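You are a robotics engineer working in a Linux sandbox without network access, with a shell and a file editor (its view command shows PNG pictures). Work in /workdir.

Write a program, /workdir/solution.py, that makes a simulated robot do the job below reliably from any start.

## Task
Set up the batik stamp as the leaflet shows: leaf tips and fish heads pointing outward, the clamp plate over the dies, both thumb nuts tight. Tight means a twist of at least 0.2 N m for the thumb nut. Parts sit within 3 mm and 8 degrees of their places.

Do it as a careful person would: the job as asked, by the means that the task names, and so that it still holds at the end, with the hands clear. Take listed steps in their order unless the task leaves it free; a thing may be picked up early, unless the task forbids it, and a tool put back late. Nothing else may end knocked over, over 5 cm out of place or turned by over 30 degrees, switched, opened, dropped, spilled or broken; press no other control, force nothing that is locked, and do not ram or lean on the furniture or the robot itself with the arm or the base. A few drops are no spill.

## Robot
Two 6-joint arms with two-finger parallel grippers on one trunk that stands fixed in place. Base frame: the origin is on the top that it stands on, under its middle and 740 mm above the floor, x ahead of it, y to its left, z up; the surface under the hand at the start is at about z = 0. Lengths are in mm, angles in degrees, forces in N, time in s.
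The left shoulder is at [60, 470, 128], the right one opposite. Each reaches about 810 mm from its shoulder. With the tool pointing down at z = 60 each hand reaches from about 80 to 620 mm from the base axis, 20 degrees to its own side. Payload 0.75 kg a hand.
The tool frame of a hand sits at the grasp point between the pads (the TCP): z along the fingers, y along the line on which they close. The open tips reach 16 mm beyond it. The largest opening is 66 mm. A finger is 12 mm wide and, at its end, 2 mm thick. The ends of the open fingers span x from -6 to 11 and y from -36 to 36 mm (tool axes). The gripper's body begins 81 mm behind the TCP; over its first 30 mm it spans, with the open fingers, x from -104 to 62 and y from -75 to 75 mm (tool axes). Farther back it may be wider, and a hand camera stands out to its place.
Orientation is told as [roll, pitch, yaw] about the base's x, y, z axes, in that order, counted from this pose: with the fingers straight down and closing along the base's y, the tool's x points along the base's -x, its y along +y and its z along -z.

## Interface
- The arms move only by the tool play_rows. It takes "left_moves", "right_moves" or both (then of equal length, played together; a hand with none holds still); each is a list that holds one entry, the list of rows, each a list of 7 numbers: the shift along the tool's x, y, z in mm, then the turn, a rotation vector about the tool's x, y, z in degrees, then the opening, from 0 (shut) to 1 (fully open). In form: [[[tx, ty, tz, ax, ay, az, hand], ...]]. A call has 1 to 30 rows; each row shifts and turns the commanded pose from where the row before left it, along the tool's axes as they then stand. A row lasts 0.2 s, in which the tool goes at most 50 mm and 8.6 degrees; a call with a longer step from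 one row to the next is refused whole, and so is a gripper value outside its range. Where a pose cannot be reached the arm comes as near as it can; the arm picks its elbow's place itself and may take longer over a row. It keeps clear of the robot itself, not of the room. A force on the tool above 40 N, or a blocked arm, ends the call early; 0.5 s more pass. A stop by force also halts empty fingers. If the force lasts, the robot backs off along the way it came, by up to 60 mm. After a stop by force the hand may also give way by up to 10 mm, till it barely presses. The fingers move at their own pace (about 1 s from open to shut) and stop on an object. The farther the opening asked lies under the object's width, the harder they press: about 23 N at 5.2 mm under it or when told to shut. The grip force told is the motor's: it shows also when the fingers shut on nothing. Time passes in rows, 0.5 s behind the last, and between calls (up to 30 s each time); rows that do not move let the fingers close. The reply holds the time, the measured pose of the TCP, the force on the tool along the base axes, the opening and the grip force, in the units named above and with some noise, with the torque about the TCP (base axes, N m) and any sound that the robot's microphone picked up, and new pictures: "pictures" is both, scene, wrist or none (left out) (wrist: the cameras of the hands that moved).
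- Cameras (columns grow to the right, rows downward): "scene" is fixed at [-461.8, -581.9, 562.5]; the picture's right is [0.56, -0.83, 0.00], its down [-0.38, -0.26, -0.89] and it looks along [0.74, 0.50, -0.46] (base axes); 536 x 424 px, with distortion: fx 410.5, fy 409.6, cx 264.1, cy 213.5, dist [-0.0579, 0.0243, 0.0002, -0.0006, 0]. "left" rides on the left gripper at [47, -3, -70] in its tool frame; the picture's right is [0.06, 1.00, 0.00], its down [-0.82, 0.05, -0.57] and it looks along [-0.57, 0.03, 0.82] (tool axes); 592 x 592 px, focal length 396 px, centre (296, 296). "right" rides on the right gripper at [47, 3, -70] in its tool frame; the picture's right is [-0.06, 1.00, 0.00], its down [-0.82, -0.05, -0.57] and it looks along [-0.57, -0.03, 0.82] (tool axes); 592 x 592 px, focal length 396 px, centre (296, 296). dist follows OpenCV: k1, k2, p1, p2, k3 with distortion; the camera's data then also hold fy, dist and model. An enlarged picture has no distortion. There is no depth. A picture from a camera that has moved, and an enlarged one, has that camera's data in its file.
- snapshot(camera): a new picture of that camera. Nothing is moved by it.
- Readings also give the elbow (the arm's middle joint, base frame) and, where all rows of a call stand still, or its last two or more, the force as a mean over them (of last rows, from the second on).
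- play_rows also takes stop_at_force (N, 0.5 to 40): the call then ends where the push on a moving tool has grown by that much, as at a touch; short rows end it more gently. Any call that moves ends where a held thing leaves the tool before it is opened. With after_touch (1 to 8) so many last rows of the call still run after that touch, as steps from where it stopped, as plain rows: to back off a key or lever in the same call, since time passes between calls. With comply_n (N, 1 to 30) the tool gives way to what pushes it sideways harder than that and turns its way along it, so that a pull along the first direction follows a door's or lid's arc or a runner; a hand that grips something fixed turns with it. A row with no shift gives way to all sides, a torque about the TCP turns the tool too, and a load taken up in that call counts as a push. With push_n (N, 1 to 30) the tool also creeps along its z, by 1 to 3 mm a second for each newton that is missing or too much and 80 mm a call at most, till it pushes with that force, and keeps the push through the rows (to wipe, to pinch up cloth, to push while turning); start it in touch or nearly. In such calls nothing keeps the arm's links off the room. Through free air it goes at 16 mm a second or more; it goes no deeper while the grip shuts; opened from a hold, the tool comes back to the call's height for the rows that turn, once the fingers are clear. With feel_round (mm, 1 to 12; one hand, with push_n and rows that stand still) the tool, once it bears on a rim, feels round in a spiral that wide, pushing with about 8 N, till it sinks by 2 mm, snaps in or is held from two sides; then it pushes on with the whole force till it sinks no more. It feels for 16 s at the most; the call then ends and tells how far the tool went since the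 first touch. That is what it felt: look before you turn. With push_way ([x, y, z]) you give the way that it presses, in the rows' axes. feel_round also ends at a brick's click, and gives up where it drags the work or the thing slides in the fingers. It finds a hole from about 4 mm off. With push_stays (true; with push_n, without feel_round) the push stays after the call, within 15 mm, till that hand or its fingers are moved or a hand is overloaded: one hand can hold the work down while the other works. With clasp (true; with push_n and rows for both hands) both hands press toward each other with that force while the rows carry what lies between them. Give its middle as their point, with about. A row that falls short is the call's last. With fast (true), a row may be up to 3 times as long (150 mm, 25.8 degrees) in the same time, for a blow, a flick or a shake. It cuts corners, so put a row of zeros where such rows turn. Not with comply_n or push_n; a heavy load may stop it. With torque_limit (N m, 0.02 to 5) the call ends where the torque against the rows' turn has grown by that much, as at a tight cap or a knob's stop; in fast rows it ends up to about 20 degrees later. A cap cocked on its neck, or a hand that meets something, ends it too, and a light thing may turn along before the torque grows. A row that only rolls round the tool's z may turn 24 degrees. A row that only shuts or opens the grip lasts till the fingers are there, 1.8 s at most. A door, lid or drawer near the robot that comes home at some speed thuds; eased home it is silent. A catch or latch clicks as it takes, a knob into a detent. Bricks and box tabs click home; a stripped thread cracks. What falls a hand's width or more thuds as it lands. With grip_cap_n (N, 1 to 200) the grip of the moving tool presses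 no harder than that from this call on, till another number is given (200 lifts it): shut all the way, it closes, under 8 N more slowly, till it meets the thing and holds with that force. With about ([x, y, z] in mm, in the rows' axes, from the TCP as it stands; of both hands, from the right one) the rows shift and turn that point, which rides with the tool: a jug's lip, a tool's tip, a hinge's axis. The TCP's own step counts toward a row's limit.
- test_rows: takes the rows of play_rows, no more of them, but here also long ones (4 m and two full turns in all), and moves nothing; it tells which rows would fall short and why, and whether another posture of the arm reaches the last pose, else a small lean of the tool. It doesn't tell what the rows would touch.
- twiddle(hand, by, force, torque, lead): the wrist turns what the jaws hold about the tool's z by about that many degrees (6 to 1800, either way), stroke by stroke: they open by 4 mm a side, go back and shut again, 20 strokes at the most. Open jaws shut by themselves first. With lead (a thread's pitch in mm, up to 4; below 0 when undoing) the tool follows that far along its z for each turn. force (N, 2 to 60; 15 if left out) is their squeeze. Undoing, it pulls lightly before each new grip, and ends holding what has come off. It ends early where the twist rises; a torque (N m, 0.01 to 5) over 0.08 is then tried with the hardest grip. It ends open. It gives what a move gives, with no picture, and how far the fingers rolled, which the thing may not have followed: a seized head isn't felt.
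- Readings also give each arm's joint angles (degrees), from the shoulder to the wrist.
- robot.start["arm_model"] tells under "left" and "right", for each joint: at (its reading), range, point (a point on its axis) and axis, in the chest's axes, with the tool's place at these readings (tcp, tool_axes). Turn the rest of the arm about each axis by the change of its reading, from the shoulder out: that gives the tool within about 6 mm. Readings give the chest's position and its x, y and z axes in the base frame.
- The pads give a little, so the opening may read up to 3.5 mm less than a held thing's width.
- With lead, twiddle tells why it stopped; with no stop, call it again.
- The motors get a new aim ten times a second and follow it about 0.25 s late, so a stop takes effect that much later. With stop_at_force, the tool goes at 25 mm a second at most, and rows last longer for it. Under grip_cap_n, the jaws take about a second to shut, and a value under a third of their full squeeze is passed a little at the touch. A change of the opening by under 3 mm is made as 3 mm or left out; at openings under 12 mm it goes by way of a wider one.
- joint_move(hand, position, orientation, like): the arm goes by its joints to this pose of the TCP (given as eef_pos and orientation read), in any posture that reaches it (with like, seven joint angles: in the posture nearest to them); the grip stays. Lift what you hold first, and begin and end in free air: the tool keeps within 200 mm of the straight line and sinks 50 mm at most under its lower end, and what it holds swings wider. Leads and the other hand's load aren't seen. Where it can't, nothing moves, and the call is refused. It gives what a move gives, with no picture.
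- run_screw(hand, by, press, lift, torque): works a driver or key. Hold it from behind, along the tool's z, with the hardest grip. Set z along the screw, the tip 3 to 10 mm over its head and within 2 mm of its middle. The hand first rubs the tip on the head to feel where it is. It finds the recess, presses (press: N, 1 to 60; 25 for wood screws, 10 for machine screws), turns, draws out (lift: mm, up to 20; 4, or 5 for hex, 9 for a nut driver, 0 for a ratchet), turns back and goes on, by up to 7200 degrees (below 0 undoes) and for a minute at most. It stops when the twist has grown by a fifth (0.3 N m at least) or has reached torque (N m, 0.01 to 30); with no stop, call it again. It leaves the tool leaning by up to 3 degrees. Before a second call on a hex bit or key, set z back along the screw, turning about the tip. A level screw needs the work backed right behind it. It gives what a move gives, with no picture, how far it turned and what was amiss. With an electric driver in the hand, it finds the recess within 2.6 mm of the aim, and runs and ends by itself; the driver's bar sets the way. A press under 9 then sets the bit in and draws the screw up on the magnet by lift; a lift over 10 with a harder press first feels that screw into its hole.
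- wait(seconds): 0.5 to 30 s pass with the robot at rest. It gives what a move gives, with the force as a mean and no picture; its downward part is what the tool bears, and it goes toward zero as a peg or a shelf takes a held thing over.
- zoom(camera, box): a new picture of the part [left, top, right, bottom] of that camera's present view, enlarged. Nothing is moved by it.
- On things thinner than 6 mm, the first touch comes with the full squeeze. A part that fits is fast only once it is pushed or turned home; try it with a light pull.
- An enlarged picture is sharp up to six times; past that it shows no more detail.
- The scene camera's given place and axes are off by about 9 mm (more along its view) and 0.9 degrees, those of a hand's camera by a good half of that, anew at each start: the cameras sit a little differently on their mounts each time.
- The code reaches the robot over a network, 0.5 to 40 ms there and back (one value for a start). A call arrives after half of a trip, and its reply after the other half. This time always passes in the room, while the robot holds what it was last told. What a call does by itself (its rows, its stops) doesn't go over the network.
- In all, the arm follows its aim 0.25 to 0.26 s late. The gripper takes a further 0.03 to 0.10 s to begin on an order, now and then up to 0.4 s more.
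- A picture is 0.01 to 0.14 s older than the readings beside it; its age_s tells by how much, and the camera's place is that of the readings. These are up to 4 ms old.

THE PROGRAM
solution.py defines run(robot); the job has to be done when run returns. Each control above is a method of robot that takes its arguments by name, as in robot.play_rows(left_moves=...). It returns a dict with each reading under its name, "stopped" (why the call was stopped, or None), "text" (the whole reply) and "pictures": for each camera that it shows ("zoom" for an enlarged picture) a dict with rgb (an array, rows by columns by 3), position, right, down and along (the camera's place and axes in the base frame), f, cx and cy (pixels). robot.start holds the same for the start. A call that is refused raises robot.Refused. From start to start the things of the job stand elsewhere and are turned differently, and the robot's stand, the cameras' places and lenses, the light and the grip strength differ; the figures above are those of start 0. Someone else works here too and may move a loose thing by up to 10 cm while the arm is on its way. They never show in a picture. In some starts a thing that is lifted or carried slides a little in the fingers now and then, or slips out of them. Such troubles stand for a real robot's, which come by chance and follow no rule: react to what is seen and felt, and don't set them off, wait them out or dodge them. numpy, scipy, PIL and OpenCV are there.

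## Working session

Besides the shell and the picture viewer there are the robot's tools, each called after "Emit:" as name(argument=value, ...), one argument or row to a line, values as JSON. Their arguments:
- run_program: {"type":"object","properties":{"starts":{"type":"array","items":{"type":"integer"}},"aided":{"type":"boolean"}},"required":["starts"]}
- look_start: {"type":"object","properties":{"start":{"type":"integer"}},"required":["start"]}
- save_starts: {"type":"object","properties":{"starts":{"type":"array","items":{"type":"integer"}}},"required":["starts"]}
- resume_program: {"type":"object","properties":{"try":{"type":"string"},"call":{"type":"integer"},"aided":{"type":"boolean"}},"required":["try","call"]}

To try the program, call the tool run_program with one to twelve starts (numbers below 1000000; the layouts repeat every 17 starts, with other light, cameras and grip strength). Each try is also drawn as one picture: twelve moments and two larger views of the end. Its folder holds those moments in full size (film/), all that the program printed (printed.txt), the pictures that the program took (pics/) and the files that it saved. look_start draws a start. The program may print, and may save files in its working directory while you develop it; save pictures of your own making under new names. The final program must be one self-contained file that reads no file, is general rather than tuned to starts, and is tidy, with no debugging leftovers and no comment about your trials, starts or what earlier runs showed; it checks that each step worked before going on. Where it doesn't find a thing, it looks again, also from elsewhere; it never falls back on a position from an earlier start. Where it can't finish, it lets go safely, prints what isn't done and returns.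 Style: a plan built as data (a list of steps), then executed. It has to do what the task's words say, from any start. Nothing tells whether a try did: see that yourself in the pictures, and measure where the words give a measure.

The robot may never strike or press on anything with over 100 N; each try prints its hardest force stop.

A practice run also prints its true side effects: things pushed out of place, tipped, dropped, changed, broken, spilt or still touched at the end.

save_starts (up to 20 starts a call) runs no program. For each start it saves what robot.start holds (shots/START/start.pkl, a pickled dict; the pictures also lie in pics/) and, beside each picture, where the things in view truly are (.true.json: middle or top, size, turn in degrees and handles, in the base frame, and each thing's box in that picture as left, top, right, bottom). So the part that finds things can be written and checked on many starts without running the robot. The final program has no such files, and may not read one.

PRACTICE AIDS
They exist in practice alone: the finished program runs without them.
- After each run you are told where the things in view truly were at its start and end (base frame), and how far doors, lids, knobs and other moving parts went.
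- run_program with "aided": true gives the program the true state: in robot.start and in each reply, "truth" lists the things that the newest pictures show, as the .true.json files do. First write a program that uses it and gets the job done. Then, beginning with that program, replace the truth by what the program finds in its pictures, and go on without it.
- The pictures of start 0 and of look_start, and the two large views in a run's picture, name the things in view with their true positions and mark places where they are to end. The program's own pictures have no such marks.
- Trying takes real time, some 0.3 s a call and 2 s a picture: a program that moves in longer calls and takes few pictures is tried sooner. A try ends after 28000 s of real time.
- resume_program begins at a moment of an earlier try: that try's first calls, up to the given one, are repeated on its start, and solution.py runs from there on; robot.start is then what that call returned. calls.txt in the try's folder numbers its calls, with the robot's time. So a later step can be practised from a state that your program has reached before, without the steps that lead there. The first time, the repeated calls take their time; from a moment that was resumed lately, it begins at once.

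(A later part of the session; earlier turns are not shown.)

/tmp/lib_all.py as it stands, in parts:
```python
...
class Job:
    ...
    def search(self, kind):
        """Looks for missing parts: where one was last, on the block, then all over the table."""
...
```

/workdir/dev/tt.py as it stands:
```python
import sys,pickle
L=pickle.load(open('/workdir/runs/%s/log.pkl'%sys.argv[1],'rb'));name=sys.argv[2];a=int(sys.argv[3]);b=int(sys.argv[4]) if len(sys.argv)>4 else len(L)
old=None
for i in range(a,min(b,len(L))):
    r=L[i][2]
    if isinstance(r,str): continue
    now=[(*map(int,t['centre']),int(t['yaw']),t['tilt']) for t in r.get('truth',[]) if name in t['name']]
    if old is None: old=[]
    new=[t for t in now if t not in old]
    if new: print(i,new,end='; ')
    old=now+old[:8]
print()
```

Emit:
run_program(
  starts=[43,44,45,46,47,48,49,50,51,52,53,54],
  aided=true,
)

```text
start 43: the program did not end by itself; ended at 119 s after 55 calls; force stops 0; side effects: none; picture: runs/034_start43/film.png
truly, at the start (base frame, mm): flower die middle [431.0, -58.0, 14.0], turned -118.0 degrees; leaf die middle [151.0, 156.0, 14.0], turned 128.0 degrees; fish die middle [372.0, 229.0, 14.0], turned 4.0 degrees; leaf die middle [113.0, 233.0, 14.0], turned -170.0 degrees; fish die middle [291.0, 336.0, 14.0], turned -167.0 degrees; leaf die middle [284.0, 162.0, 14.0], turned 93.0 degrees; fish die middle [450.0, 42.0, 14.0], turned 117.0 degrees; clamp plate middle [329.0, -403.0, 15.0], turned -89.0 degrees; thumb nut middle [120.0, -210.0, 7.0], turned 160.0 degrees; thumb nut middle [433.0, -225.0, 7.0], turned -105.0 degrees; stamp block middle [275.0, -100.0, 45.0], turned -90.0 degrees; star die middle [300.0, 236.0, 14.0], turned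 -80.0 degrees; star die middle [302.0, 94.0, 14.0], turned -50.0 degrees; leaflet middle [612.0, -154.0, 133.0], turned -96.0 degrees; plate rest middle [329.0, -403.0, 6.0], turned -89.0 degrees
truly, at the end (base frame, mm): flower die middle [431.0, -58.0, 14.0], turned -118.0 degrees; leaf die middle [151.0, 156.0, 14.0], turned 128.0 degrees; fish die middle [372.0, 229.0, 14.0], turned 4.0 degrees; leaf die middle [113.0, 233.0, 14.0], turned -170.0 degrees; fish die middle [291.0, 336.0, 14.0], turned -167.0 degrees; leaf die middle [284.0, 162.0, 14.0], turned 93.0 degrees; fish die middle [450.0, 42.0, 14.0], turned 117.0 degrees; clamp plate middle [329.0, -403.0, 15.0], turned -89.0 degrees; thumb nut middle [120.0, -210.0, 7.0], turned 160.0 degrees; thumb nut middle [433.0, -225.0, 7.0], turned -105.0 degrees; stamp block middle [275.0, -100.0, 45.0], turned -90.0 degrees; star die middle [302.0, 94.0, 14.0], turned -50.0 degrees; star die middle [300.0, 236.0, 14.0], turned -80.0 degrees; plate rest middle [329.0, -403.0, 6.0], turned -89.0 degrees; leaflet middle [612.0, -154.0, 133.0], turned -96.0 degrees

start 44: the program ran to its end; ended at 1093 s after 508 calls; force stops 1, the hardest at 40 N; side effects: none; picture: runs/034_start44/film.png
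truly, at the start (base frame, mm): flower die middle [374.0, 331.0, 14.0], turned -47.0 degrees; leaf die middle [85.0, 300.0, 14.0], turned 102.0 degrees; fish die middle [191.0, 157.0, 14.0], turned 18.0 degrees; leaf die middle [408.0, -136.0, 14.0], turned -103.0 degrees; fish die middle [468.0, -46.0, 14.0], turned 131.0 degrees; leaf die middle [459.0, 150.0, 14.0], turned -94.0 degrees; fish die middle [125.0, -64.0, 14.0], turned -9.0 degrees; clamp plate middle [370.0, -404.0, 15.0], turned -81.0 degrees; thumb nut middle [171.0, -394.0, 7.0], turned -120.0 degrees; thumb nut middle [233.0, -278.0, 7.0], turned 113.0 degrees; stamp block middle [275.0, -100.0, 45.0], turned -90.0 degrees; star die middle [302.0, 94.0, 14.0], turned -50.0 degrees; star die middle [300.0, 236.0, 14.0], turned -80.0 degrees; plate rest middle [370.0, -404.0, 6.0], turned -81.0 degrees; leaflet middle [636.0, -118.0, 133.0], turned -94.0 degrees
truly, at the end (base frame, mm): flower die middle [275.0, -100.0, 79.0], turned -1.0 degrees; leaf die middle [250.0, -55.0, 79.0], turned 29.0 degrees; fish die middle [301.0, -56.0, 79.0], turned -30.0 degrees; leaf die middle [248.0, -145.0, 79.0], turned 149.0 degrees; fish die middle [300.0, -146.0, 79.0], turned -151.0 degrees; leaf die middle [327.0, -101.0, 79.0], turned -91.0 degrees; fish die middle [223.0, -100.0, 79.0], turned 89.0 degrees; clamp plate middle [275.0, -100.0, 72.0], turned -91.0 degrees; thumb nut middle [274.0, -200.0, 82.0], turned -149.0 degrees; thumb nut middle [276.0, 0.0, 82.0], turned 75.0 degrees; plate rest middle [370.0, -404.0, 6.0], turned -81.0 degrees; star die middle [300.0, 236.0, 14.0], turned -80.0 degrees; stamp block middle [275.0, -100.0, 45.0], turned -91.0 degrees; star die middle [302.0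, 94.0, 14.0], turned -50.0 degrees
Trouble with the step 'fit the clamp plate': the right arm was stopped: stopped in row 1 (right hand): the force on the tool passed its limit at 40 N (the readings are from after the stop); the commanded pose is now the measured one.
The stamp is set up.
calls 509 cpu 32

start 45: the program ran to its end; ended at 899 s after 450 calls; force stops 0; side effects: none; picture: runs/034_start45/film.png
truly, at the start (base frame, mm): flower die middle [393.0, -110.0, 14.0], turned 111.0 degrees; leaf die middle [345.0, 271.0, 14.0], turned 51.0 degrees; fish die middle [90.0, -97.0, 14.0], turned -57.0 degrees; leaf die middle [99.0, 269.0, 14.0], turned 58.0 degrees; fish die middle [152.0, 147.0, 14.0], turned 79.0 degrees; leaf die middle [347.0, 150.0, 14.0], turned -13.0 degrees; fish die middle [179.0, 285.0, 14.0], turned 45.0 degrees; clamp plate middle [297.0, -387.0, 15.0], turned -107.0 degrees; thumb nut middle [133.0, -215.0, 7.0], turned -131.0 degrees; stamp block middle [225.0, -50.0, 45.0], turned -90.0 degrees; star die middle [252.0, 144.0, 14.0], turned -50.0 degrees; leaflet middle [548.0, -50.0, 133.0], turned -91.0 degrees; star die middle [250.0, 286.0, 14.0], turned -80.0 degrees; plate rest middle [297.0, -387.0, 6.0], turned -107.0 degrees
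truly, at the end (base frame, mm): flower die middle [225.0, -50.0, 79.0], turned 89.0 degrees; leaf die middle [199.0, -5.0, 79.0], turned 29.0 degrees; fish die middle [251.0, -95.0, 79.0], turned -151.0 degrees; leaf die middle [277.0, -51.0, 79.0], turned -91.0 degrees; fish die middle [173.0, -49.0, 79.0], turned 89.0 degrees; leaf die middle [199.0, -95.0, 79.0], turned 149.0 degrees; fish die middle [251.0, -5.0, 79.0], turned -31.0 degrees; clamp plate middle [225.0, -50.0, 72.0], turned -91.0 degrees; thumb nut middle [226.0, 50.0, 82.0], turned 4.0 degrees; thumb nut middle [224.0, -150.0, 82.0], turned 63.0 degrees; plate rest middle [297.0, -387.0, 6.0], turned -107.0 degrees; star die middle [250.0, 286.0, 14.0], turned -80.0 degrees; stamp block middle [225.0, -50.0, 45.0], turned -91.0 degrees
The stamp is set up.
calls 451 cpu 30

start 46: the program ran to its end; ended at 865 s after 436 calls; force stops 0; side effects: none; picture: runs/034_start46/film.png
truly, at the start (base frame, mm): flower die middle [310.0, 339.0, 14.0], turned -115.0 degrees; leaf die middle [142.0, 308.0, 14.0], turned 131.0 degrees; fish die middle [419.0, -13.0, 14.0], turned -56.0 degrees; leaf die middle [422.0, -105.0, 14.0], turned -60.0 degrees; fish die middle [475.0, 112.0, 14.0], turned -113.0 degrees; leaf die middle [132.0, 63.0, 14.0], turned -115.0 degrees; fish die middle [220.0, 251.0, 14.0], turned -68.0 degrees; clamp plate middle [347.0, -436.0, 15.0], turned -84.0 degrees; thumb nut middle [423.0, -196.0, 7.0], turned -144.0 degrees; thumb nut middle [130.0, -345.0, 7.0], turned -17.0 degrees; stamp block middle [275.0, -100.0, 45.0], turned -90.0 degrees; star die middle [300.0, 236.0, 14.0], turned -80.0 degrees; star die middle [302.0, 94.0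, 14.0], turned -50.0 degrees; leaflet middle [616.0, -227.0, 133.0], turned -74.0 degrees; plate rest middle [347.0, -436.0, 6.0], turned -84.0 degrees
truly, at the end (base frame, mm): flower die middle [275.0, -100.0, 79.0], turned -90.0 degrees; leaf die middle [249.0, -56.0, 79.0], turned 30.0 degrees; fish die middle [300.0, -146.0, 79.0], turned -150.0 degrees; leaf die middle [248.0, -145.0, 79.0], turned 150.0 degrees; fish die middle [223.0, -100.0, 79.0], turned 90.0 degrees; leaf die middle [327.0, -101.0, 79.0], turned -90.0 degrees; fish die middle [301.0, -56.0, 79.0], turned -30.0 degrees; clamp plate middle [274.0, -101.0, 72.0], turned -90.0 degrees; thumb nut middle [275.0, 0.0, 82.0], turned -175.0 degrees; thumb nut middle [274.0, -200.0, 82.0], turned -58.0 degrees; plate rest middle [347.0, -436.0, 6.0], turned -84.0 degrees; star die middle [300.0, 236.0, 14.0], turned -80.0 degrees; stamp block middle [275.0, -100.0, 45.0], turned -90.0 degrees; star die middle [302.0, 94.0, 14.0], turned -50.0 degrees; leaflet middle [616.0, -227.0, 133.0], turned -74.0 degrees
Trouble with the step 'fit the leaf dies': a move of the left arm was refused: row 1 steps farther than a row can; nothing moved.
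Trouble with the step 'fit the fish dies': the fingers did not get down beside the fish.
The stamp is set up.
calls 437 cpu 30

start 47: the program ran to its end; ended at 786 s after 386 calls; force stops 0; side effects: none; picture: runs/034_start47/film.png
truly, at the start (base frame, mm): flower die middle [324.0, 225.0, 14.0], turned 22.0 degrees; leaf die middle [326.0, 130.0, 14.0], turned 52.0 degrees; fish die middle [312.0, 436.0, 14.0], turned -118.0 degrees; leaf die middle [-75.0, 316.0, 14.0], turned -177.0 degrees; fish die middle [235.0, 405.0, 14.0], turned 108.0 degrees; leaf die middle [69.0, 199.0, 14.0], turned 35.0 degrees; fish die middle [328.0, -19.0, 14.0], turned 166.0 degrees; clamp plate middle [271.0, -272.0, 15.0], turned -80.0 degrees; thumb nut middle [16.0, -238.0, 7.0], turned 25.0 degrees; thumb nut middle [43.0, -305.0, 7.0], turned 40.0 degrees; star die middle [200.0, 336.0, 14.0], turned -80.0 degrees; plate rest middle [271.0, -272.0, 6.0], turned -80.0 degrees; star die middle [202.0, 194.0, 14.0], turned -50.0 degrees
truly, at the end (base frame, mm): flower die middle [175.0, 0.0, 79.0], turned -1.0 degrees; leaf die middle [149.0, -45.0, 79.0], turned 149.0 degrees; fish die middle [202.0, 45.0, 79.0], turned -31.0 degrees; leaf die middle [227.0, 0.0, 79.0], turned -90.0 degrees; fish die middle [123.0, 1.0, 79.0], turned 89.0 degrees; leaf die middle [150.0, 46.0, 79.0], turned 29.0 degrees; fish die middle [200.0, -45.0, 79.0], turned -151.0 degrees; clamp plate middle [175.0, 0.0, 72.0], turned -91.0 degrees; thumb nut middle [176.0, 100.0, 82.0], turned 34.0 degrees; thumb nut middle [174.0, -100.0, 82.0], turned 4.0 degrees; star die middle [200.0, 336.0, 14.0], turned -80.0 degrees; plate rest middle [271.0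, -272.0, 6.0], turned -80.0 degrees; star die middle [202.0, 194.0, 14.0], turned -50.0 degrees
The stamp is set up.
calls 387 cpu 28

start 48: the program ran to its end; ended at 771 s after 392 calls; force stops 0; side effects: none; picture: runs/034_start48/film.png
truly, at the start (base frame, mm): flower die middle [508.0, 304.0, 14.0], turned -97.0 degrees; leaf die middle [486.0, 231.0, 14.0], turned 117.0 degrees; fish die middle [407.0, 47.0, 14.0], turned 33.0 degrees; leaf die middle [116.0, 198.0, 14.0], turned -99.0 degrees; fish die middle [426.0, -96.0, 14.0], turned 64.0 degrees; leaf die middle [187.0, 108.0, 14.0], turned -88.0 degrees; fish die middle [397.0, 191.0, 14.0], turned 172.0 degrees; clamp plate middle [378.0, -345.0, 15.0], turned -77.0 degrees; thumb nut middle [33.0, -194.0, 7.0], turned -143.0 degrees; stamp block middle [275.0, -50.0, 45.0], turned -90.0 degrees; star die middle [302.0, 144.0, 14.0], turned -50.0 degrees; star die middle [300.0, 286.0, 14.0], turned -80.0 degrees; leaflet middle [633.0, -63.0, 133.0], turned -85.0 degrees; plate rest middle [378.0, -345.0, 6.0], turned -77.0 degrees
truly, at the end (base frame, mm): flower die middle [275.0, -51.0, 79.0], turned -90.0 degrees; leaf die middle [249.0, -5.0, 79.0], turned 30.0 degrees; fish die middle [301.0, -5.0, 79.0], turned -30.0 degrees; leaf die middle [249.0, -95.0, 79.0], turned 149.0 degrees; fish die middle [301.0, -96.0, 79.0], turned -150.0 degrees; leaf die middle [327.0, -51.0, 79.0], turned -90.0 degrees; fish die middle [223.0, -50.0, 79.0], turned 89.0 degrees; clamp plate middle [275.0, -51.0, 72.0], turned -90.0 degrees; thumb nut middle [274.0, -150.0, 82.0], turned -173.0 degrees; thumb nut middle [276.0, 50.0, 82.0], turned -55.0 degrees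; plate rest middle [378.0, -345.0, 6.0], turned -77.0 degrees; star die middle [300.0, 286.0, 14.0], turned -80.0 degrees; star die middle [302.0, 144.0, 14.0], turned -50.0 degrees; stamp block middle [275.0, -50.0, 45.0], turned -90.0 degrees
The stamp is set up.
calls 393 cpu 26

start 49: the program did not end by itself; ended at 130 s after 61 calls; force stops 0; side effects: none; picture: runs/034_start49/film.png
truly, at the start (base frame, mm): leaf die middle [350.0, 207.0, 14.0], turned -40.0 degrees; fish die middle [362.0, 92.0, 14.0], turned 158.0 degrees; leaf die middle [372.0, -57.0, 14.0], turned 72.0 degrees; fish die middle [404.0, 286.0, 14.0], turned -159.0 degrees; leaf die middle [245.0, 411.0, 14.0], turned -129.0 degrees; fish die middle [381.0, 6.0, 14.0], turned 90.0 degrees; clamp plate middle [324.0, -370.0, 15.0], turned -113.0 degrees; thumb nut middle [360.0, -156.0, 7.0], turned -29.0 degrees; thumb nut middle [86.0, -142.0, 7.0], turned -122.0 degrees; stamp block middle [225.0, -50.0, 45.0], turned -90.0 degrees; star die middle [250.0, 286.0, 14.0], turned -80.0 degrees; leaflet middle [572.0, 40.0, 133.0], turned -89.0 degrees; star die middle [252.0, 144.0, 14.0], turned -50.0 degrees; plate rest middle [324.0, -370.0, 6.0], turned -113.0 degrees
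truly, at the end (base frame, mm): leaf die middle [350.0, 207.0, 14.0], turned -40.0 degrees; fish die middle [362.0, 92.0, 14.0], turned 158.0 degrees; leaf die middle [372.0, -57.0, 14.0], turned 72.0 degrees; fish die middle [404.0, 286.0, 14.0], turned -159.0 degrees; leaf die middle [245.0, 411.0, 14.0], turned -129.0 degrees; fish die middle [381.0, 6.0, 14.0], turned 90.0 degrees; clamp plate middle [324.0, -370.0, 15.0], turned -113.0 degrees; thumb nut middle [360.0, -156.0, 7.0], turned -29.0 degrees; thumb nut middle [86.0, -142.0, 7.0], turned -122.0 degrees; stamp block middle [225.0, -50.0, 45.0], turned -90.0 degrees; star die middle [252.0, 144.0, 14.0], turned -50.0 degrees; star die middle [250.0, 286.0, 14.0], turned -80.0 degrees; plate rest middle [324.0, -370.0, 6.0], turned -113.0 degrees; leaflet middle [572.0, 40.0, 133.0], turned -89.0 degrees

start 50: the program did not end by itself; ended at 122 s after 58 calls; force stops 0; side effects: none; picture: runs/034_start50/film.png
truly, at the start (base frame, mm): leaf die middle [370.0, 148.0, 14.0], turned -84.0 degrees; fish die middle [102.0, -168.0, 14.0], turned 89.0 degrees; leaf die middle [115.0, 23.0, 14.0], turned 90.0 degrees; fish die middle [223.0, 320.0, 14.0], turned -152.0 degrees; leaf die middle [463.0, 127.0, 14.0], turned 70.0 degrees; fish die middle [462.0, 204.0, 14.0], turned 64.0 degrees; clamp plate middle [332.0, -441.0, 15.0], turned -108.0 degrees; thumb nut middle [411.0, -250.0, 7.0], turned -118.0 degrees; thumb nut middle [172.0, -257.0, 7.0], turned -109.0 degrees; stamp block middle [275.0, -100.0, 45.0], turned -90.0 degrees; star die middle [300.0, 236.0, 14.0], turned -80.0 degrees; star die middle [302.0, 94.0, 14.0], turned -50.0 degrees; leaflet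 middle [614.0, -104.0, 133.0], turned -94.0 degrees; plate rest middle [332.0, -441.0, 6.0], turned -108.0 degrees
truly, at the end (base frame, mm): leaf die middle [370.0, 148.0, 14.0], turned -84.0 degrees; fish die middle [102.0, -168.0, 14.0], turned 89.0 degrees; leaf die middle [115.0, 23.0, 14.0], turned 90.0 degrees; fish die middle [223.0, 320.0, 14.0], turned -152.0 degrees; leaf die middle [463.0, 127.0, 14.0], turned 70.0 degrees; fish die middle [462.0, 204.0, 14.0], turned 64.0 degrees; clamp plate middle [332.0, -441.0, 15.0], turned -108.0 degrees; thumb nut middle [411.0, -250.0, 7.0], turned -118.0 degrees; thumb nut middle [172.0, -257.0, 7.0], turned -109.0 degrees; stamp block middle [275.0, -100.0, 45.0], turned -90.0 degrees; star die middle [302.0, 94.0, 14.0], turned -50.0 degrees; star die middle [300.0, 236.0, 14.0], turned -80.0 degrees; leaflet middle [614.0, -104.0, 133.0], turned -94.0 degrees; plate rest middle [332.0, -441.0, 6.0], turned -108.0 degrees

start 51: the program ran to its end; ended at 880 s after 436 calls; force stops 0; side effects: none; picture: runs/034_start51/film.png
truly, at the start (base frame, mm): flower die middle [445.0, 299.0, 14.0], turned -154.0 degrees; leaf die middle [387.0, 192.0, 14.0], turned 120.0 degrees; fish die middle [440.0, 60.0, 14.0], turned -34.0 degrees; leaf die middle [452.0, 154.0, 14.0], turned -83.0 degrees; fish die middle [349.0, 317.0, 14.0], turned 16.0 degrees; leaf die middle [445.0, -81.0, 14.0], turned 37.0 degrees; fish die middle [236.0, 221.0, 14.0], turned 2.0 degrees; clamp plate middle [364.0, -380.0, 15.0], turned -66.0 degrees; thumb nut middle [114.0, -223.0, 7.0], turned 29.0 degrees; thumb nut middle [84.0, -327.0, 7.0], turned 64.0 degrees; stamp block middle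 [275.0, -100.0, 45.0], turned -90.0 degrees; star die middle [300.0, 236.0, 14.0], turned -80.0 degrees; star die middle [302.0, 94.0, 14.0], turned -50.0 degrees; leaflet middle [631.0, -57.0, 133.0], turned -99.0 degrees; plate rest middle [364.0, -380.0, 6.0], turned -66.0 degrees
truly, at the end (base frame, mm): flower die middle [275.0, -101.0, 79.0], turned 180.0 degrees; leaf die middle [249.0, -55.0, 79.0], turned 29.0 degrees; fish die middle [300.0, -146.0, 79.0], turned -151.0 degrees; leaf die middle [327.0, -101.0, 79.0], turned -91.0 degrees; fish die middle [301.0, -56.0, 79.0], turned -31.0 degrees; leaf die middle [248.0, -145.0, 79.0], turned 150.0 degrees; fish die middle [223.0, -100.0, 79.0], turned 89.0 degrees; clamp plate middle [274.0, -101.0, 72.0], turned -91.0 degrees; thumb nut middle [276.0, 0.0, 82.0], turned 1.0 degrees; thumb nut middle [274.0, -200.0, 82.0], turned 66.0 degrees; plate rest middle [364.0, -380.0, 6.0], turned -66.0 degrees; star die middle [300.0, 236.0, 14.0], turned -80.0 degrees; stamp block middle [275.0, -100.0, 45.0], turned -91.0 degrees; star die middle [302.0, 94.0, 14.0], turned -50.0 degrees
Trouble with the step 'fit the fish dies': a move of the left arm was refused: row 1 steps farther than a row can; nothing moved.
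The stamp is set up.
calls 437 cpu 30

start 52: the program did not end by itself; ended at 129 s after 61 calls; force stops 0; side effects: none; picture: runs/034_start52/film.png
truly, at the start (base frame, mm): flower die middle [374.0, -6.0, 14.0], turned 123.0 degrees; leaf die middle [344.0, 116.0, 14.0], turned -19.0 degrees; fish die middle [398.0, -109.0, 14.0], turned -71.0 degrees; leaf die middle [296.0, 216.0, 14.0], turned 64.0 degrees; fish die middle [116.0, 189.0, 14.0], turned 2.0 degrees; leaf die middle [402.0, 236.0, 14.0], turned -113.0 degrees; fish die middle [113.0, 277.0, 14.0], turned 130.0 degrees; clamp plate middle [326.0, -313.0, 15.0], turned -77.0 degrees; thumb nut middle [41.0, -191.0, 7.0], turned -148.0 degrees; thumb nut middle [61.0, -330.0, 7.0], turned 73.0 degrees; stamp block middle [225.0, -50.0, 45.0], turned -90.0 degrees; star die middle [252.0, 144.0, 14.0], turned -50.0 degrees; leaflet middle [583.0, -83.0, 133.0], turned -98.0 degrees; plate rest middle [326.0, -313.0, 6.0], turned -77.0 degrees; star die middle [250.0, 286.0, 14.0], turned -80.0 degrees
truly, at the end (base frame, mm): flower die middle [374.0, -6.0, 14.0], turned 123.0 degrees; leaf die middle [344.0, 116.0, 14.0], turned -19.0 degrees; fish die middle [398.0, -109.0, 14.0], turned -71.0 degrees; leaf die middle [296.0, 216.0, 14.0], turned 64.0 degrees; fish die middle [116.0, 189.0, 14.0], turned 2.0 degrees; fish die middle [113.0, 277.0, 14.0], turned 130.0 degrees; clamp plate middle [326.0, -313.0, 15.0], turned -77.0 degrees; thumb nut middle [41.0, -191.0, 7.0], turned -148.0 degrees; thumb nut middle [61.0, -330.0, 7.0], turned 73.0 degrees; stamp block middle [225.0, -50.0, 45.0], turned -90.0 degrees; star die middle [252.0, 144.0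, 14.0], turned -50.0 degrees; plate rest middle [326.0, -313.0, 6.0], turned -77.0 degrees; leaflet middle [583.0, -83.0, 133.0], turned -98.0 degrees

start 53: the program ran to its end; ended at 766 s after 367 calls; force stops 0; side effects: none; picture: runs/034_start53/film.png
truly, at the start (base frame, mm): flower die middle [54.0, 324.0, 14.0], turned 56.0 degrees; leaf die middle [443.0, 101.0, 14.0], turned -102.0 degrees; fish die middle [414.0, 266.0, 14.0], turned 85.0 degrees; leaf die middle [221.0, 243.0, 14.0], turned 134.0 degrees; fish die middle [424.0, 30.0, 14.0], turned -127.0 degrees; leaf die middle [387.0, 189.0, 14.0], turned 134.0 degrees; fish die middle [81.0, 119.0, 14.0], turned 154.0 degrees; clamp plate middle [391.0, -300.0, 15.0], turned -86.0 degrees; thumb nut middle [263.0, -255.0, 7.0], turned 139.0 degrees; thumb nut middle [108.0, -107.0, 7.0], turned -132.0 degrees; star die middle [300.0, 336.0, 14.0], turned -80.0 degrees; star die middle [302.0, 194.0, 14.0], turned -50.0 degrees; stamp block middle [275.0, 0.0, 45.0], turned -90.0 degrees; plate rest middle [391.0, -300.0, 6.0], turned -86.0 degrees; leaflet middle [639.0, 98.0, 133.0], turned -83.0 degrees
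truly, at the end (base frame, mm): flower die middle [275.0, 0.0, 79.0], turned 179.0 degrees; leaf die middle [248.0, -45.0, 79.0], turned 149.0 degrees; fish die middle [223.0, 0.0, 79.0], turned 90.0 degrees; leaf die middle [249.0, 45.0, 79.0], turned 30.0 degrees; fish die middle [300.0, -45.0, 79.0], turned -151.0 degrees; leaf die middle [327.0, -1.0, 79.0], turned -90.0 degrees; fish die middle [301.0, 44.0, 79.0], turned -31.0 degrees; clamp plate middle [274.0, 0.0, 72.0], turned -91.0 degrees; thumb nut middle [274.0, -100.0, 82.0], turned 123.0 degrees; thumb nut middle [276.0, 100.0, 82.0], turned -148.0 degrees; star die middle [300.0, 336.0, 14.0], turned -80.0 degrees; plate rest middle [391.0, -300.0, 6.0], turned -86.0 degrees; star die middle [302.0, 194.0, 14.0], turned -50.0 degrees
The stamp is set up.
calls 368 cpu 26

start 54: the program ran to its end; ended at 1114 s after 524 calls; force stops 0; side effects: none; picture: runs/034_start54/film.png
truly, at the start (base frame, mm): flower die middle [122.0, 93.0, 14.0], turned 111.0 degrees; leaf die middle [361.0, -25.0, 14.0], turned -21.0 degrees; fish die middle [319.0, 105.0, 14.0], turned -77.0 degrees; fish die middle [342.0, 269.0, 14.0], turned -35.0 degrees; leaf die middle [367.0, 174.0, 14.0], turned -80.0 degrees; fish die middle [92.0, 322.0, 14.0], turned -116.0 degrees; clamp plate middle [277.0, -416.0, 15.0], turned -70.0 degrees; thumb nut middle [293.0, -151.0, 7.0], turned 84.0 degrees; thumb nut middle [373.0, -130.0, 7.0], turned 102.0 degrees; star die middle [200.0, 236.0, 14.0], turned -80.0 degrees; plate rest middle [277.0, -416.0, 6.0], turned -70.0 degrees
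truly, at the end (base frame, mm): flower die middle [175.0, -101.0, 79.0], turned 180.0 degrees; leaf die middle [148.0, -145.0, 79.0], turned 150.0 degrees; fish die middle [200.0, -145.0, 79.0], turned -150.0 degrees; leaf die middle [227.0, -101.0, 79.0], turned -90.0 degrees; fish die middle [123.0, -100.0, 79.0], turned 90.0 degrees; leaf die middle [149.0, -56.0, 79.0], turned 30.0 degrees; fish die middle [201.0, -56.0, 79.0], turned -30.0 degrees; clamp plate middle [174.0, -101.0, 72.0], turned 90.0 degrees; thumb nut middle [174.0, -200.0, 82.0], turned 64.0 degrees; plate rest middle [277.0, -416.0, 6.0], turned -70.0 degrees; stamp block middle [175.0, -100.0, 45.0], turned -90.0 degrees
Trouble with the step 'fit the leaf dies': a move of the right arm was refused: row 1 steps farther than a row can; nothing moved.
Trouble with the step 'fit and tighten the thumb nuts': the right arm was stopped: stopped in row 4 (right hand): the held thing left the tool; the commanded pose is now the measured one.
The stamp is set up.
calls 525 cpu 42
```

```bash
cd /workdir; for s in 43 49 50 52; do echo == $s; ls runs/034_start$s; cat runs/034_start$s/printed.txt; tail -3 runs/034_start$s/calls.txt | cut -c1-200; done; free -g; nproc; cat /sys/fs/cgroup/memory.max /sys/fs/cgroup/memory.events /sys/fs/cgroup/memory.peak 2>/dev/null; df -h /workdir | tail -1; du -sh runs
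```

```text
== 43
calls.txt
film
film.png
pics
printed.txt
solution.py
53 116.2 s play_rows
54 118.6 s play_rows
55 119.4 s play_rows
== 49
calls.txt
film
film.png
pics
printed.txt
solution.py
59 126.9 s play_rows
60 129.5 s play_rows
61 130.2 s play_rows
== 50
calls.txt
film
film.png
pics
printed.txt
solution.py
56 119.6 s play_rows
57 120.3 s play_rows
58 122.5 s play_rows
== 52
calls.txt
film
film.png
pics
printed.txt
solution.py
59 125.8 s play_rows
60 128.3 s play_rows
61 129.1 s play_rows
               total        used        free      shared  buff/cache   available
Mem:               3           0           3           0           0           3
Swap:              0           0           0
2
/dev/vda        252G  6.8G   75G   9% /
5.2G	runs
```

```bash
cd /workdir/dev && python ev.py 034 2>&1 | cut -c1-900
```

```text
034_start44 {'thumb nut': 3} ['141 leaf [ 0.1  2.1 -0.2  0.1  0.2  0.4]', '165 TROUBLE moved fish [188.76 156.66  -0.69]', '222 TROUBLE moved fish [123.7  -64.67  -0.51]', '263 plate [ 0.1 -2.4 19.8  5.6 -1.5 -0.2]', '285 plate [-0.3  0.4 -3.2 -1.7 -0.2 -0.1]', '294 plate [ 0.4 -1.7 17.8  8.4  0.2 -0.3]', '297 TROUBLE the right arm was stopped: stopped in row 1 (right hand): the force on the tool passed its limit a', '332 plate [ 0.5 -0.7  5.7  2.9 -0.2 -0.2]', '350 plate [ 0.2 -0.4  4.   1.9 -0.7 -0.2]', '446 nut [-0.2  0.3  0.4  0.4 -0.2 -2.9]', '451 nut [ 0.3 -0.2 -0.3  0.1  0.4  3.5]', '365 new thumb nut [ 259. -343.    7.]']
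034_start45 {'thumb nut': 3} ['124 leaf [-0.6  0.2  0.3  1.1  3.5 -0. ]', '146 leaf [-0.   2.3 -0.  -0.  -0.1 -0.3]', '157 leaf [-0.4  0.   0.1 -0.2  2.1 -0.3]', '181 fish [ 0.5  0.6  1.3  3.6 -2.   0.7]', '242 fish [ 1.2 -2.9  0.7 -1.8 -1.1 -0.2]', '269 plate [-0.1 -0.3  2.7  1.2 -0.4 -0. ]', '285 new thumb nut [ 178. -258.    8.]']
034_start46 {} ['103 leaf [  2.4   0.8   0.8   4.6 -10.1   1.2]', '105 TROUBLE a move of the left arm was refused: row 1 steps farther than a row can; nothing moved', '216 TROUBLE the fingers did not get down beside the fish', '282 plate [-0.2 -0.6  4.   1.8 -0.1  0.3]']
034_start47 {'leaf die': 4, 'thumb nut': 3} ['129 TROUBLE moved leaf [326.35 129.21  -0.1 ]', '243 plate [-0.   0.1  4.2  2.6 -0.2  0.1]', '128 new leaf die [327.  77.  14.]', '317 new thumb nut [320.   2.   8.]']
034_start48 {'fish die': 4} ['94 leaf [-0.6 -1.2 -0.9  0.1 -0.  -3.8]', '143 leaf [ 0.2  0.1 -4.6 -0.2 -0.2 -0.7]', '201 TROUBLE moved fish [ 424.2  -101.98   -0.33]', '246 plate [-0.  -0.1  3.3  1.5 -0.2  0. ]', '200 new fish die [ 400. -145.   14.]']
034_start51 {'thumb nut': 3} ['95 leaf [ 1.2  0.4 -1.  -0.2  0.1 -4. ]', '198 fish [ 0.2 -1.6 -0.4 -9.1 -2.1 12.2]', '200 TROUBLE a move of the left arm was refused: row 1 steps farther than a row can; nothing moved', '234 fish [-0.5 -0.9  0.4 -4.4  0.1  0. ]', '284 plate [-0.5 -0.7  3.   1.   0.3  0.6]', '321 nut [-0.5 -0.3  0.1 -0.  -0.  -2.4]', '325 nut [ 0.1  0.2  0.3 -0.   0.1  3. ]', '300 new thumb nut [ 221. -283.    7.]']
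034_start53 {} ['132 TROUBLE moved leaf [442.59  97.43  -0.25]', '240 plate [-0.2  0.   3.8  2.2 -0.4  0.3]']
034_start54 {'thumb nut': 6} ['93 leaf [-0.3  1.6 -0.2  0.2 -0.4  3.4]', '147 leaf [-1.3 -1.  -2.6  0.  -0.2  2.8]', '159 leaf [  4.1   1.5   3.1   7.6 -18.6   0.3]', '161 TROUBLE a move of the right arm was refused: row 1 steps farther than a row can; nothing moved', '187 leaf [-2.3 -0.5 -0.2 -0.1 -0.   0.1]', '215 fish [-2.6  0.7 -0.7  0.6  1.2 -4. ]', '250 fish [ 0.4  1.7 -0.1 -0.1 -0.2 -3.4]', '281 fish [-1.1 -0.7 -2.4  0.  -0.2  2.4]', '314 plate [ 0.3 -0.   5.4 -3.1  0.2  0.1]', '330 TROUBLE the right arm was stopped: stopped in row 4 (right hand): the held thing left the tool; the comman', '355 TROUBLE rescue nut [ 335.1  -163.59    7.  ] 180.00 [ 320.   -160.     16.48] 108.00', '383 TROUBLE rescue nut [ 307.29 -152.76   13.41] 93.65 [ 320.   -160.      4.72] 21.65', '330 new thumb nut [ 334. -164.    7.]', '368 new thumb nut [ 316. -149.   14.]', '370 new thumb nut [ 306. -153. 
```

```bash
cd /workdir/dev && dmesg 2>/dev/null | grep -i -c "out of memory\|oom-kill"; dmesg 2>/dev/null | grep -i "killed process" | tail -4 | cut -c1-170; awk '$1>=245 && $1<=356' ../runs/034_start44/notes.txt | grep -v "plate fit" | cut -c1-150; python tt.py 034_start44 "clamp" 250 356
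```

```text
0
245 sits fish [ 0.36  0.08  0.52 -0.04 -0.15  0.34]
245 STEP fit the clamp plate
254 hold plate 30.80 [ 0.41  0.02  0.06 -0.03  0.14  0.04] [-87.2   -0.21  27.21]
256 hold plate 30.80 [ 0.28 -0.48 -0.22 -0.17 -0.08 -0.1 ] [-86.69  -0.5   27.35]
258 hover 0.66
259 hold plate 30.80 [-0.09  0.05  0.48 -0.07  0.13 -0.03] [-86.82  -0.41  26.89]
261 caught [-0.52  2.71  5.28 -1.09  1.36  0.08] [-5.2 -5.6 15.8]
263 hold plate 28.50 [ 0.08 -2.43 19.79  5.58 -1.54 -0.15] [-87.96  -0.41   6.99]
263 sunk [ 1.08  0.03 19.87  4.09 -0.1   0.16] [ 2.7  0.8 10.4]
265 hover 0.54
266 hold plate 28.10 [ 0.41  0.52 -0.1   0.18 -0.    0.04] [-88.47  -0.82   7.11]
268 caught [ 0.17  0.79 11.57 -0.66  0.75  0.23] [ -9.4 -12.7  24.9]
269 caught [ 0.85  1.   11.4  -0.77  0.87 -0.16] [ -8.9 -11.4  27.1]
270 feel
272 STOP play_rows stopped in row 1 (right hand): the force on the tool changed by as much as was asked; the commanded pose now lies on the row's line
273 hold plate 28.50 [ 0.67 -0.43 -0.84 -0.89 -0.33 -0.6 ] [-87.98  -1.52   7.89]
276 hold plate 28.50 [ 0.26 -0.15 -0.08 -0.03  0.21  0.09] [-87.82  -1.78   7.95]
276 sunk [ 0.45 -1.51 10.92 -1.68  1.83  0.94] [-7.4 -9.9 27.8]
284 hover 0.61
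285 hold plate 28.50 [-0.28  0.35 -3.2  -1.74 -0.16 -0.06] [-87.87  -1.61  11.17]
286 hover 0.59
287 hold plate 28.50 [-0.04 -0.21  0.02 -0.14 -0.1  -0.  ] [-87.66  -1.57  11.13]
289 caught [ 0.28  1.46 12.41 -0.61  0.61  0.07] [-8.  -9.9 22.9]
290 caught [ 0.9   1.67 12.24 -0.72  0.73 -0.21] [ -7.  -10.3  26.1]
291 feel
293 STOP play_rows stopped in row 1 (right hand): the force on the tool changed by as much as was asked; the commanded pose now lies on the row's line
294 hold plate 27.70 [ 0.45 -1.72 17.75  8.44  0.16 -0.28] [-88.21  -1.34  -6.7 ]
297 STOP play_rows stopped in row 1 (right hand): the force on the tool passed its limit at 40 N (the readings are from after the stop); the commanded
297 TROUBLE the right arm was stopped: stopped in row 1 (right hand): the force on the tool passed its limit at 40 N (the readings are from after the 
304 sweep plate look_around [ 372.86 -408.51   50.32]
319 hold plate 30.80 [ 0.72 -0.12  0.36  0.03  0.13  0.53] [-87.14   0.21  28.03]
321 hold plate 30.80 [-0.03 -0.1   0.23 -0.17 -0.09 -0.13] [-87.08   0.24  27.78]
325 hover 0.41
326 hold plate 30.80 [ 0.05 -0.35 -0.   -0.11  0.13 -0.03] [-86.74   0.18  27.72]
332 hold plate 30.80 [ 0.51 -0.66  5.72  2.93 -0.15 -0.22] [-87.1   -0.37  21.98]
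332 sunk [-0.28 -1.3   4.12  1.33  1.37 -0.53] [-2.1 -2.5  9.7]
338 hover 0.44
339 hold plate 30.80 [-0.01  0.74 -1.25 -0.26  0.26 -0.1 ] [-87.67  -0.35  23.31]
343 hover 0.85
344 hold plate 30.80 [-0.1  -0.22 -0.53 -0.14 -0.05 -0.08] [-87.39  -0.24  23.81]
350 hold plate 30.80 [ 0.17 -0.35  4.    1.92 -0.7  -0.23] [-87.57  -0.44  19.79]
350 sunk [-0.55 -1.17  1.8   0.03  0.81 -0.23] [-4.6 -4.6  5.4]
353 sits plate [-0.42 -1.22  0.81 -0.38 -0.07 -0.32]
353 STEP fit and tighten the thumb nuts
250 [(370, -404, 15, -81, 0)]; 253 [(372, -407, 56, -81, 0)]; 255 [(277, -100, 141, -90, 1)]; 256 [(277, -100, 140, -90, 0)]; 257 [(277, -99, 105, -90, 2)]; 258 [(275, -99, 102, -90, 2)]; 260 [(275, -99, 100, -90, 7)]; 261 [(276, -99, 98, -90, 6)]; 262 [(276, -99, 92, -90, 4)]; 264 [(276, -99, 104, -90, 4)]; 265 [(276, -99, 103, -90, 2)]; 267 [(275, -99, 84, -90, 0)]; 268 [(275, -99, 84, -90, 1)]; 269 [(276, -99, 84, -90, 1)]; 271 [(275, -101, 84, -89, 2)]; 274 [(275, -101, 83, -89, 2)]; 277 [(275, -101, 92, -89, 4)]; 278 [(276, -99, 97, -90, 1)]; 279 [(276, -98, 100, -90, 2)]; 280 [(274, -98, 100, -90, 1)]; 281 [(274, -97, 98, -90, 1)]; 282 [(274, -98, 98, -90, 1)]; 283 [(274, -97, 99, -90, 1)]; 284 [(275, -98, 99, -90, 1)]; 286 [(275, -99, 101, -90, 2)]; 288 [(275, -99, 98, -90, 6)]; 289 [(276, -99, 98, -90, 6)]; 291 [(277, -99, 98, -91, 6)]; 292 [(272, -109, 102, -90, 8)]; 295 [(272, -109, 101, -90, 8)]; 296 [(272, -109, 101, -90, 7)]; 298 [(271, -109, 123, -90, 7)]; 299 [(372, -409, 79, -82, 12)]; 300 [(376, -410, 64, -81, 11)]; 301 [(375, -410, 60, -81, 12)]; 302 [(373, -410, 49, -82, 12)]; 303 [(373, -406, 15, -82, 0)]; 304 [(372, -406, 15, -83, 0)]; 317 [(372, -406, 15, -82, 0)]; 318 [(371, -409, 54, -82, 0)]; 320 [(275, -101, 136, -90, 0)]; 322 [(277, -99, 107, -90, 2)]; 323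 [(274, -98, 103, -90, 2)]; 324 [(276, -98, 102, -90, 2)]; 325 [(275, -99, 101, -90, 2)]; 327 [(274, -100, 76, -90, 2)]; 333 [(274, -101, 87, -91, 2)]; 334 [(276, -100, 101, -90, 1)]; 335 [(274, -98, 102, -90, 2)]; 336 [(276, -99, 100, -90, 2)]; 337 [(276, -98, 101, -90, 2)]; 338 [(275, -98, 99, -90, 2)]; 339 [(275, -98, 100, -90, 2)]; 340 [(274, -99, 100, -90, 2)]; 341 [(276, -98, 102, -90, 2)]; 342 [(277, -99, 102, -90, 2)]; 343 [(275, -99, 101, -90, 2)]; 344 [(275, -99, 102, -90, 2)]; 345 [(274, -101, 74, -90, 1)]; 346 [(275, -101, 74, -90, 1)]; 349 [(275, -100, 74, -90, 1)]; 351 [(274, -100, 73, -90, 0)]; 
```

```bash
cd /workdir/dev && awk '$1>=92 && $1<=112' ../runs/034_start46/notes.txt | cut -c1-140; python tt.py 034_start46 leaf 94 106; awk '$1>=186 && $1<=202' ../runs/034_start51/notes.txt | cut -c1-140;  python tt.py 034_start51 fish 188 202; awk '$1>=143 && $1<=162' ../runs/034_start54/notes.txt | cut -c1-140; python tt.py 034_start54 leaf 146 162; python tr.py 034_start46 207 219
```

```text
93 hold leaf 32.60 [ 0.83 -0.92  0.02 -0.04  0.06  0.  ] [ 0.15 -0.64 23.56]
97 hover 0.49
98 hold leaf 32.60 [-0.    0.31  0.26  0.09 -0.24 -0.03] [ 0.04 -0.37 23.28]
100 caught [-2.1   0.41 10.41  0.04  0.03 -0.15] [-3.8 10.1  9.5]
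101 caught [-4.35 -0.14  9.32 -0.12  0.29 -0.35] [ 0.4 -2.6 11.3]
103 hold leaf 32.60 [  2.37   0.84   0.84   4.6  -10.12   1.23] [-2.24 -0.83 22.  ]
103 sunk [-2.12  0.58 10.04  4.52 -9.93  0.97] [-0.2  2.   8.9]
105 TROUBLE a move of the left arm was refused: row 1 steps farther than a row can; nothing moved
94 [(250, -56, 102, 30, 1), (422, -105, 14, -60, 0), (132, 63, 14, -115, 0), (616, -227, 133, -74, 0)]; 95 [(249, -55, 97, 30, 1)]; 96 [(249, -57, 100, 30, 1)]; 97 [(249, -56, 98, 30, 1)]; 99 [(249, -56, 91, 30, 0)]; 100 [(250, -57, 90, 31, 4)]; 101 [(252, -58, 90, 31, 11)]; 102 [(252, -59, 90, 32, 11)]; 104 [(251, -59, 100, 32, 12)]; 
186 hold fish 32.80 [-0.93 -1.26 -0.27 -0.33 -0.09  0.03] [ 6.6  -0.12 22.95]
192 hover 0.90
193 hold fish 32.80 [-0.12  0.02  0.2  -0.01  0.1  -0.09] [ 6.54 -0.01 22.76]
195 caught [ 0.27  3.96  9.53  0.43  0.09 -0.03] [-4.  11.1  6.9]
196 caught [ 0.11  2.83  6.25  0.14  0.22 -0.21] [1.2 0.3 8.2]
198 hold fish 32.80 [ 0.22 -1.59 -0.44 -9.13 -2.09 12.22] [ 8.19 -0.23 22.91]
198 sunk [ 0.4   1.13  5.81 -9.01 -2.06 11.97] [-2.7  9.1  6.2]
200 TROUBLE a move of the left arm was refused: row 1 steps farther than a row can; nothing moved
188 [(440, 60, 14, -34, 0), (301, -55, 80, -30, 0), (223, -100, 97, 90, 1)]; 189 [(224, -101, 100, 90, 1)]; 190 [(224, -102, 102, 90, 1)]; 191 [(223, -103, 100, 90, 1)]; 192 [(223, -101, 98, 90, 1)]; 193 [(223, -101, 99, 90, 1)]; 194 [(223, -102, 91, 90, 0)]; 195 [(223, -104, 89, 90, 10)]; 196 [(223, -103, 86, 90, 14)]; 199 [(300, -55, 80, -30, 0), (223, -103, 97, 90, 14)]; 201 [(223, -104, 123, 90, 14)]; 
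145 hold leaf 32.60 [-1.17 -0.12  0.04 -0.03  0.06  0.08] [ 0.8   0.   25.14]
147 hold leaf 32.60 [-1.32 -1.05 -2.59  0.01 -0.24  2.84] [-0.88  0.25 27.72]
153 hover 0.80
154 hold leaf 32.60 [ 0.04 -0.14  0.06  0.   -0.04 -0.22] [-0.91  0.39 27.66]
156 caught [-5.56 -1.87  6.38  0.05 -0.09 -0.11] [-0.7 -0.7 13.7]
157 caught [-3.86 -1.78  4.76  0.17 -0.71 -0.02] [-1.1  1.3 12.1]
159 hold leaf 32.60 [  4.12   1.54   3.11   7.57 -18.62   0.27] [ 3.45  0.93 24.54]
159 sunk [  0.23  -0.26   7.82   7.7  -19.34   0.08] [-1.3 -1.6 11.4]
161 TROUBLE a move of the right arm was refused: row 1 steps farther than a row can; nothing moved
146 [(149, -143, 121, 152, 0), (149, -55, 80, 29, 0), (523, -53, 133, -89, 0)]; 147 [(149, -143, 120, 152, 0), (227, -100, 80, -90, 0)]; 148 [(149, -144, 103, 150, 2)]; 149 [(149, -145, 99, 149, 1)]; 150 [(149, -145, 97, 150, 1)]; 151 [(149, -144, 98, 149, 1)]; 152 [(148, -141, 98, 149, 1)]; 153 [(150, -144, 98, 150, 1)]; 155 [(150, -141, 90, 150, 10)]; 156 [(150, -139, 88, 151, 20)]; 157 [(149, -141, 87, 151, 21)]; 160 [(150, -141, 95, 151, 22), (149, -55, 80, 30, 0)]; 
207 play_ l 1 t407 [303.  -48.5  88. ] [ -59.6   52.9   44.3  -17.3   73.9 -118.1] o 32.6 F [-6.  10.7 -0.6] P  
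208 play_ l 1 t409 [302.7 -48.1  88. ] [ -59.6   52.9   44.1  -17.3   74.2 -118.1] o 41.8 F [-2.1  3.1 -1.4]   
209 play_ l 6 t410 [301.9 -47.9 128.4] [ -59.6   52.9   36.5  -17.    82.4 -120.7] o 41.8 F [-2.4  3.5 -4.5]   
210 play_ l 1 t412 [302.4 -47.5 128.5] [ -59.6   52.8   36.6  -16.8   82.3 -120.8] o 66.0 F [ 1.2 -2.8 -2.2] P  
211 play_ l 12 t415 [471.6 105.5  73.9] [ -45.6   58.9   34.1    9.9   89.6 -117.6] o 66.0 F [-4.   4.1 -0.3]   
212 play_ l 1 t415 [470.6 106.1  70.1] [ -45.6   59.4   33.9    9.9   90.  -117.4] o 66.0 F [-10.3   9.8  -1.2] P  
213 play_ l 5 t417 [474.3 112.7  32.9] [ -44.9   59.5   40.8   10.2   82.3 -115.5] o 49.6 F [ 10.1 -10.7  -0.3]   
214 play_ l 11 t420 [476.6 115.1  32.7] [ -44.5   59.2   41.5   10.2   81.6 -115.8] o 49.6 F [ 6.7 -6.6 -0.8]   
215 play_ l 4 t421 [476.8 115.2  31.2] [ -44.5   59.2   41.8   10.3   81.3 -115.9] o 49.6 F [ 0.7 -0.9  3.1]   
216 play_ l 1 t422 [476.7 115.2  31. ] [ -44.5   59.2   41.8   10.3   81.2 -115.9] o 49.6 F [0.1 0.  3. ]   
217 play_ l 27 t429 [467.4 108.7  60.7] [-45.9  56.6  40.9  10.8  84.2  78. ] o 66.0 F [ 5.5 -4.5 -3.1]   
218 play_ l 1 t430 [467.2 108.4  61. ] [-46.   56.6  40.9  10.9  84.2  78.1] o 66.0 F [ 3.9 -3.5 -3.6] P  
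```

```bash
cd /workdir/dev && cat > /tmp/s5.py <<'E'
import glob,re,sys,numpy as np
np.set_printoptions(precision=1,suppress=True,linewidth=200)
vec=lambda l:np.array(re.search(r'\[([^\]]*)\]',l).group(1).split(),float)
rows=[]
for p in sorted(sum([glob.glob('/workdir/runs/%s*/notes.txt'%a) for a in sys.argv[1:]],[])):
    cur=[]
    for l in open(p):
        w=l.split()
        if len(w)<2: continue
        if w[1]=='hover': cur.append('h%.1f'%float(w[2]))
        if w[1]=='caught': cur.append('C%s'%vec(l)[:3])
        if w[1]=='feel': cur.append('F')
        if w[1]=='TROUBLE' and cur: cur.append('T')
        if w[1]=='sunk': cur.append('s%.1f'%vec(l)[2])
        if w[1]=='sits' and cur:
            v=vec(l);rows.append((w[2],any(c[0]=='C' for c in cur) or sum(c[0]=='s' for c in cur)>1,np.hypot(*v[:2]),float(cur[0][1:])))
            if rows[-1][1]: print(p[14:25],w[0],w[2],' '.join(cur),'sits',v[[0,1,5]])
            cur=[]
for k in ('flower','leaf','fish','plate','nut'):
    for c in (False,True):
        r=np.array([x[2:] for x in rows if x[0]==k and x[1]==c])
        if len(r): print(k,c,len(r),'sits mean %.2f p90 %.2f hover %.2f'%(r[:,0].mean(),np.percentile(r[:,0],90),r[:,1].mean()))
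E
python /tmp/s5.py 027 034 | cut -c1-230
```

```text
034_start44 189 fish h0.8 C[-0.9 -0.4  9.5] s0.2 sits [-0.4 -0.2  0.2]
034_start44 220 fish h0.3 C[-1.   0.4  8.9] s0.9 sits [ 0.1 -0.4 -0.1]
034_start44 353 plate h0.7 C[-0.5  2.7  5.3] s19.9 h0.5 C[ 0.2  0.8 11.6] C[ 0.8  1.  11.4] F s10.9 h0.6 h0.6 C[ 0.3  1.5 12.4] C[ 0.9  1.7 12.2] F T h0.4 s4.1 h0.4 h0.8 s1.8 sits [-0.4 -1.2 -0.3]
034_start44 507 nut h0.6 C[-0.3  2.1  4.2] C[-0.2  2.2  4.2] s3.8 h0.7 C[-0.2  1.   4. ] C[0.6 2.  4. ] F s-0.1 sits [  0.9  -0.6 -14.7]
034_start45 133 leaf h0.7 C[ 2.2 -1.3 11.1] C[ 2.4 -1.4 10.7] s10.9 h0.7 s3.5 sits [-0.3  0.6 -0.3]
034_start45 201 fish h0.5 C[-0.3 -2.  10.4] C[-0.9 -2.6  9.8] s11.0 h0.1 C[-0.5 -1.1 11. ] C[-0.6 -1.3 10.9] F s0.7 sits [-0.1  0.7 -0.3]
034_start45 231 fish h0.3 C[ 0.   2.2 11.2] C[-0.1  2.4 10.8] s11.0 h0.3 s1.5 sits [ 0.2 -0.5 -0.7]
034_start45 449 nut h0.8 C[0.3 1.1 4.3] C[0.7 1.4 4.5] s4.0 h0.2 C[0.1 0.8 4.2] C[ 0.6 -0.   2.3] s2.0 sits [ 0.7 -0.2  3.7]
034_start46 142 leaf h0.5 C[-2.1  0.4 10.4] C[-4.3 -0.1  9.3] s10.0 T h0.8 s0.6 sits [ 0.1  0.8 -0.2]
034_start46 435 nut h0.3 C[-0.6  1.4  3.8] C[-0.5  1.5  3.8] s3.7 h0.5 s-0.4 sits [ 0.4 -0.4  4.3]
034_start47 180 fish h0.6 C[-1.4 -1.7 10.3] C[-1.9 -2.5 10.2] s11.2 h0.2 C[-1.  -0.4  9.6] C[-1.1 -0.4  8.9] s1.1 sits [ 0.2 -0.1  0.1]
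034_start48 391 nut h0.7 C[-0.1 -0.5  3.5] s0.1 sits [ 0.6 -0.2  4.6]
034_start51 83 flower h0.6 C[ 0.4 -1.   9.3] s-0.1 sits [ 0.4 -0.6  0.6]
034_start51 174 fish h0.6 C[-1.2 -0.   9.3] s0.8 sits [-0.3  0.4 -0.1]
034_start51 237 fish h0.9 C[0.3 4.  9.5] C[0.1 2.8 6.2] s5.8 T h0.7 s3.6 sits [0.2 0.2 0. ]
034_start51 435 nut h0.4 C[ 0.1 -0.1  2.9] s-0.2 sits [ 1.1 -0.3  0.9]
034_start53 153 leaf h0.6 C[ 0.3 -0.7  4.7] s1.1 sits [-0.2 -0.9 -0. ]
034_start54 203 leaf h0.8 C[-5.6 -1.9  6.4] C[-3.9 -1.8  4.8] s7.8 T h1.0 s0.3 sits [ 0.3 -0.  -0. ]
034_start54 237 fish h0.8 C[-1.2 -1.7 11.8] C[-2.5 -2.8 11.6] s11.9 h0.1 s0.9 sits [-0.5  0.6 -0.2]
flower False 7 sits mean 0.51 p90 0.69 hover 0.56
flower True 1 sits mean 0.74 p90 0.74 hover 0.60
leaf False 20 sits mean 0.50 p90 0.76 hover 0.47
leaf True 4 sits mean 0.67 p90 0.90 hover 0.65
fish False 16 sits mean 0.41 p90 0.63 hover 0.47
fish True 8 sits mean 0.50 p90 0.73 hover 0.60
plate False 7 sits mean 1.49 p90 1.57 hover 0.37
plate True 1 sits mean 1.29 p90 1.29 hover 0.70
nut False 11 sits mean 0.87 p90 1.01 hover 0.48
nut True 5 sits mean 0.85 p90 1.14 hover 0.56
```

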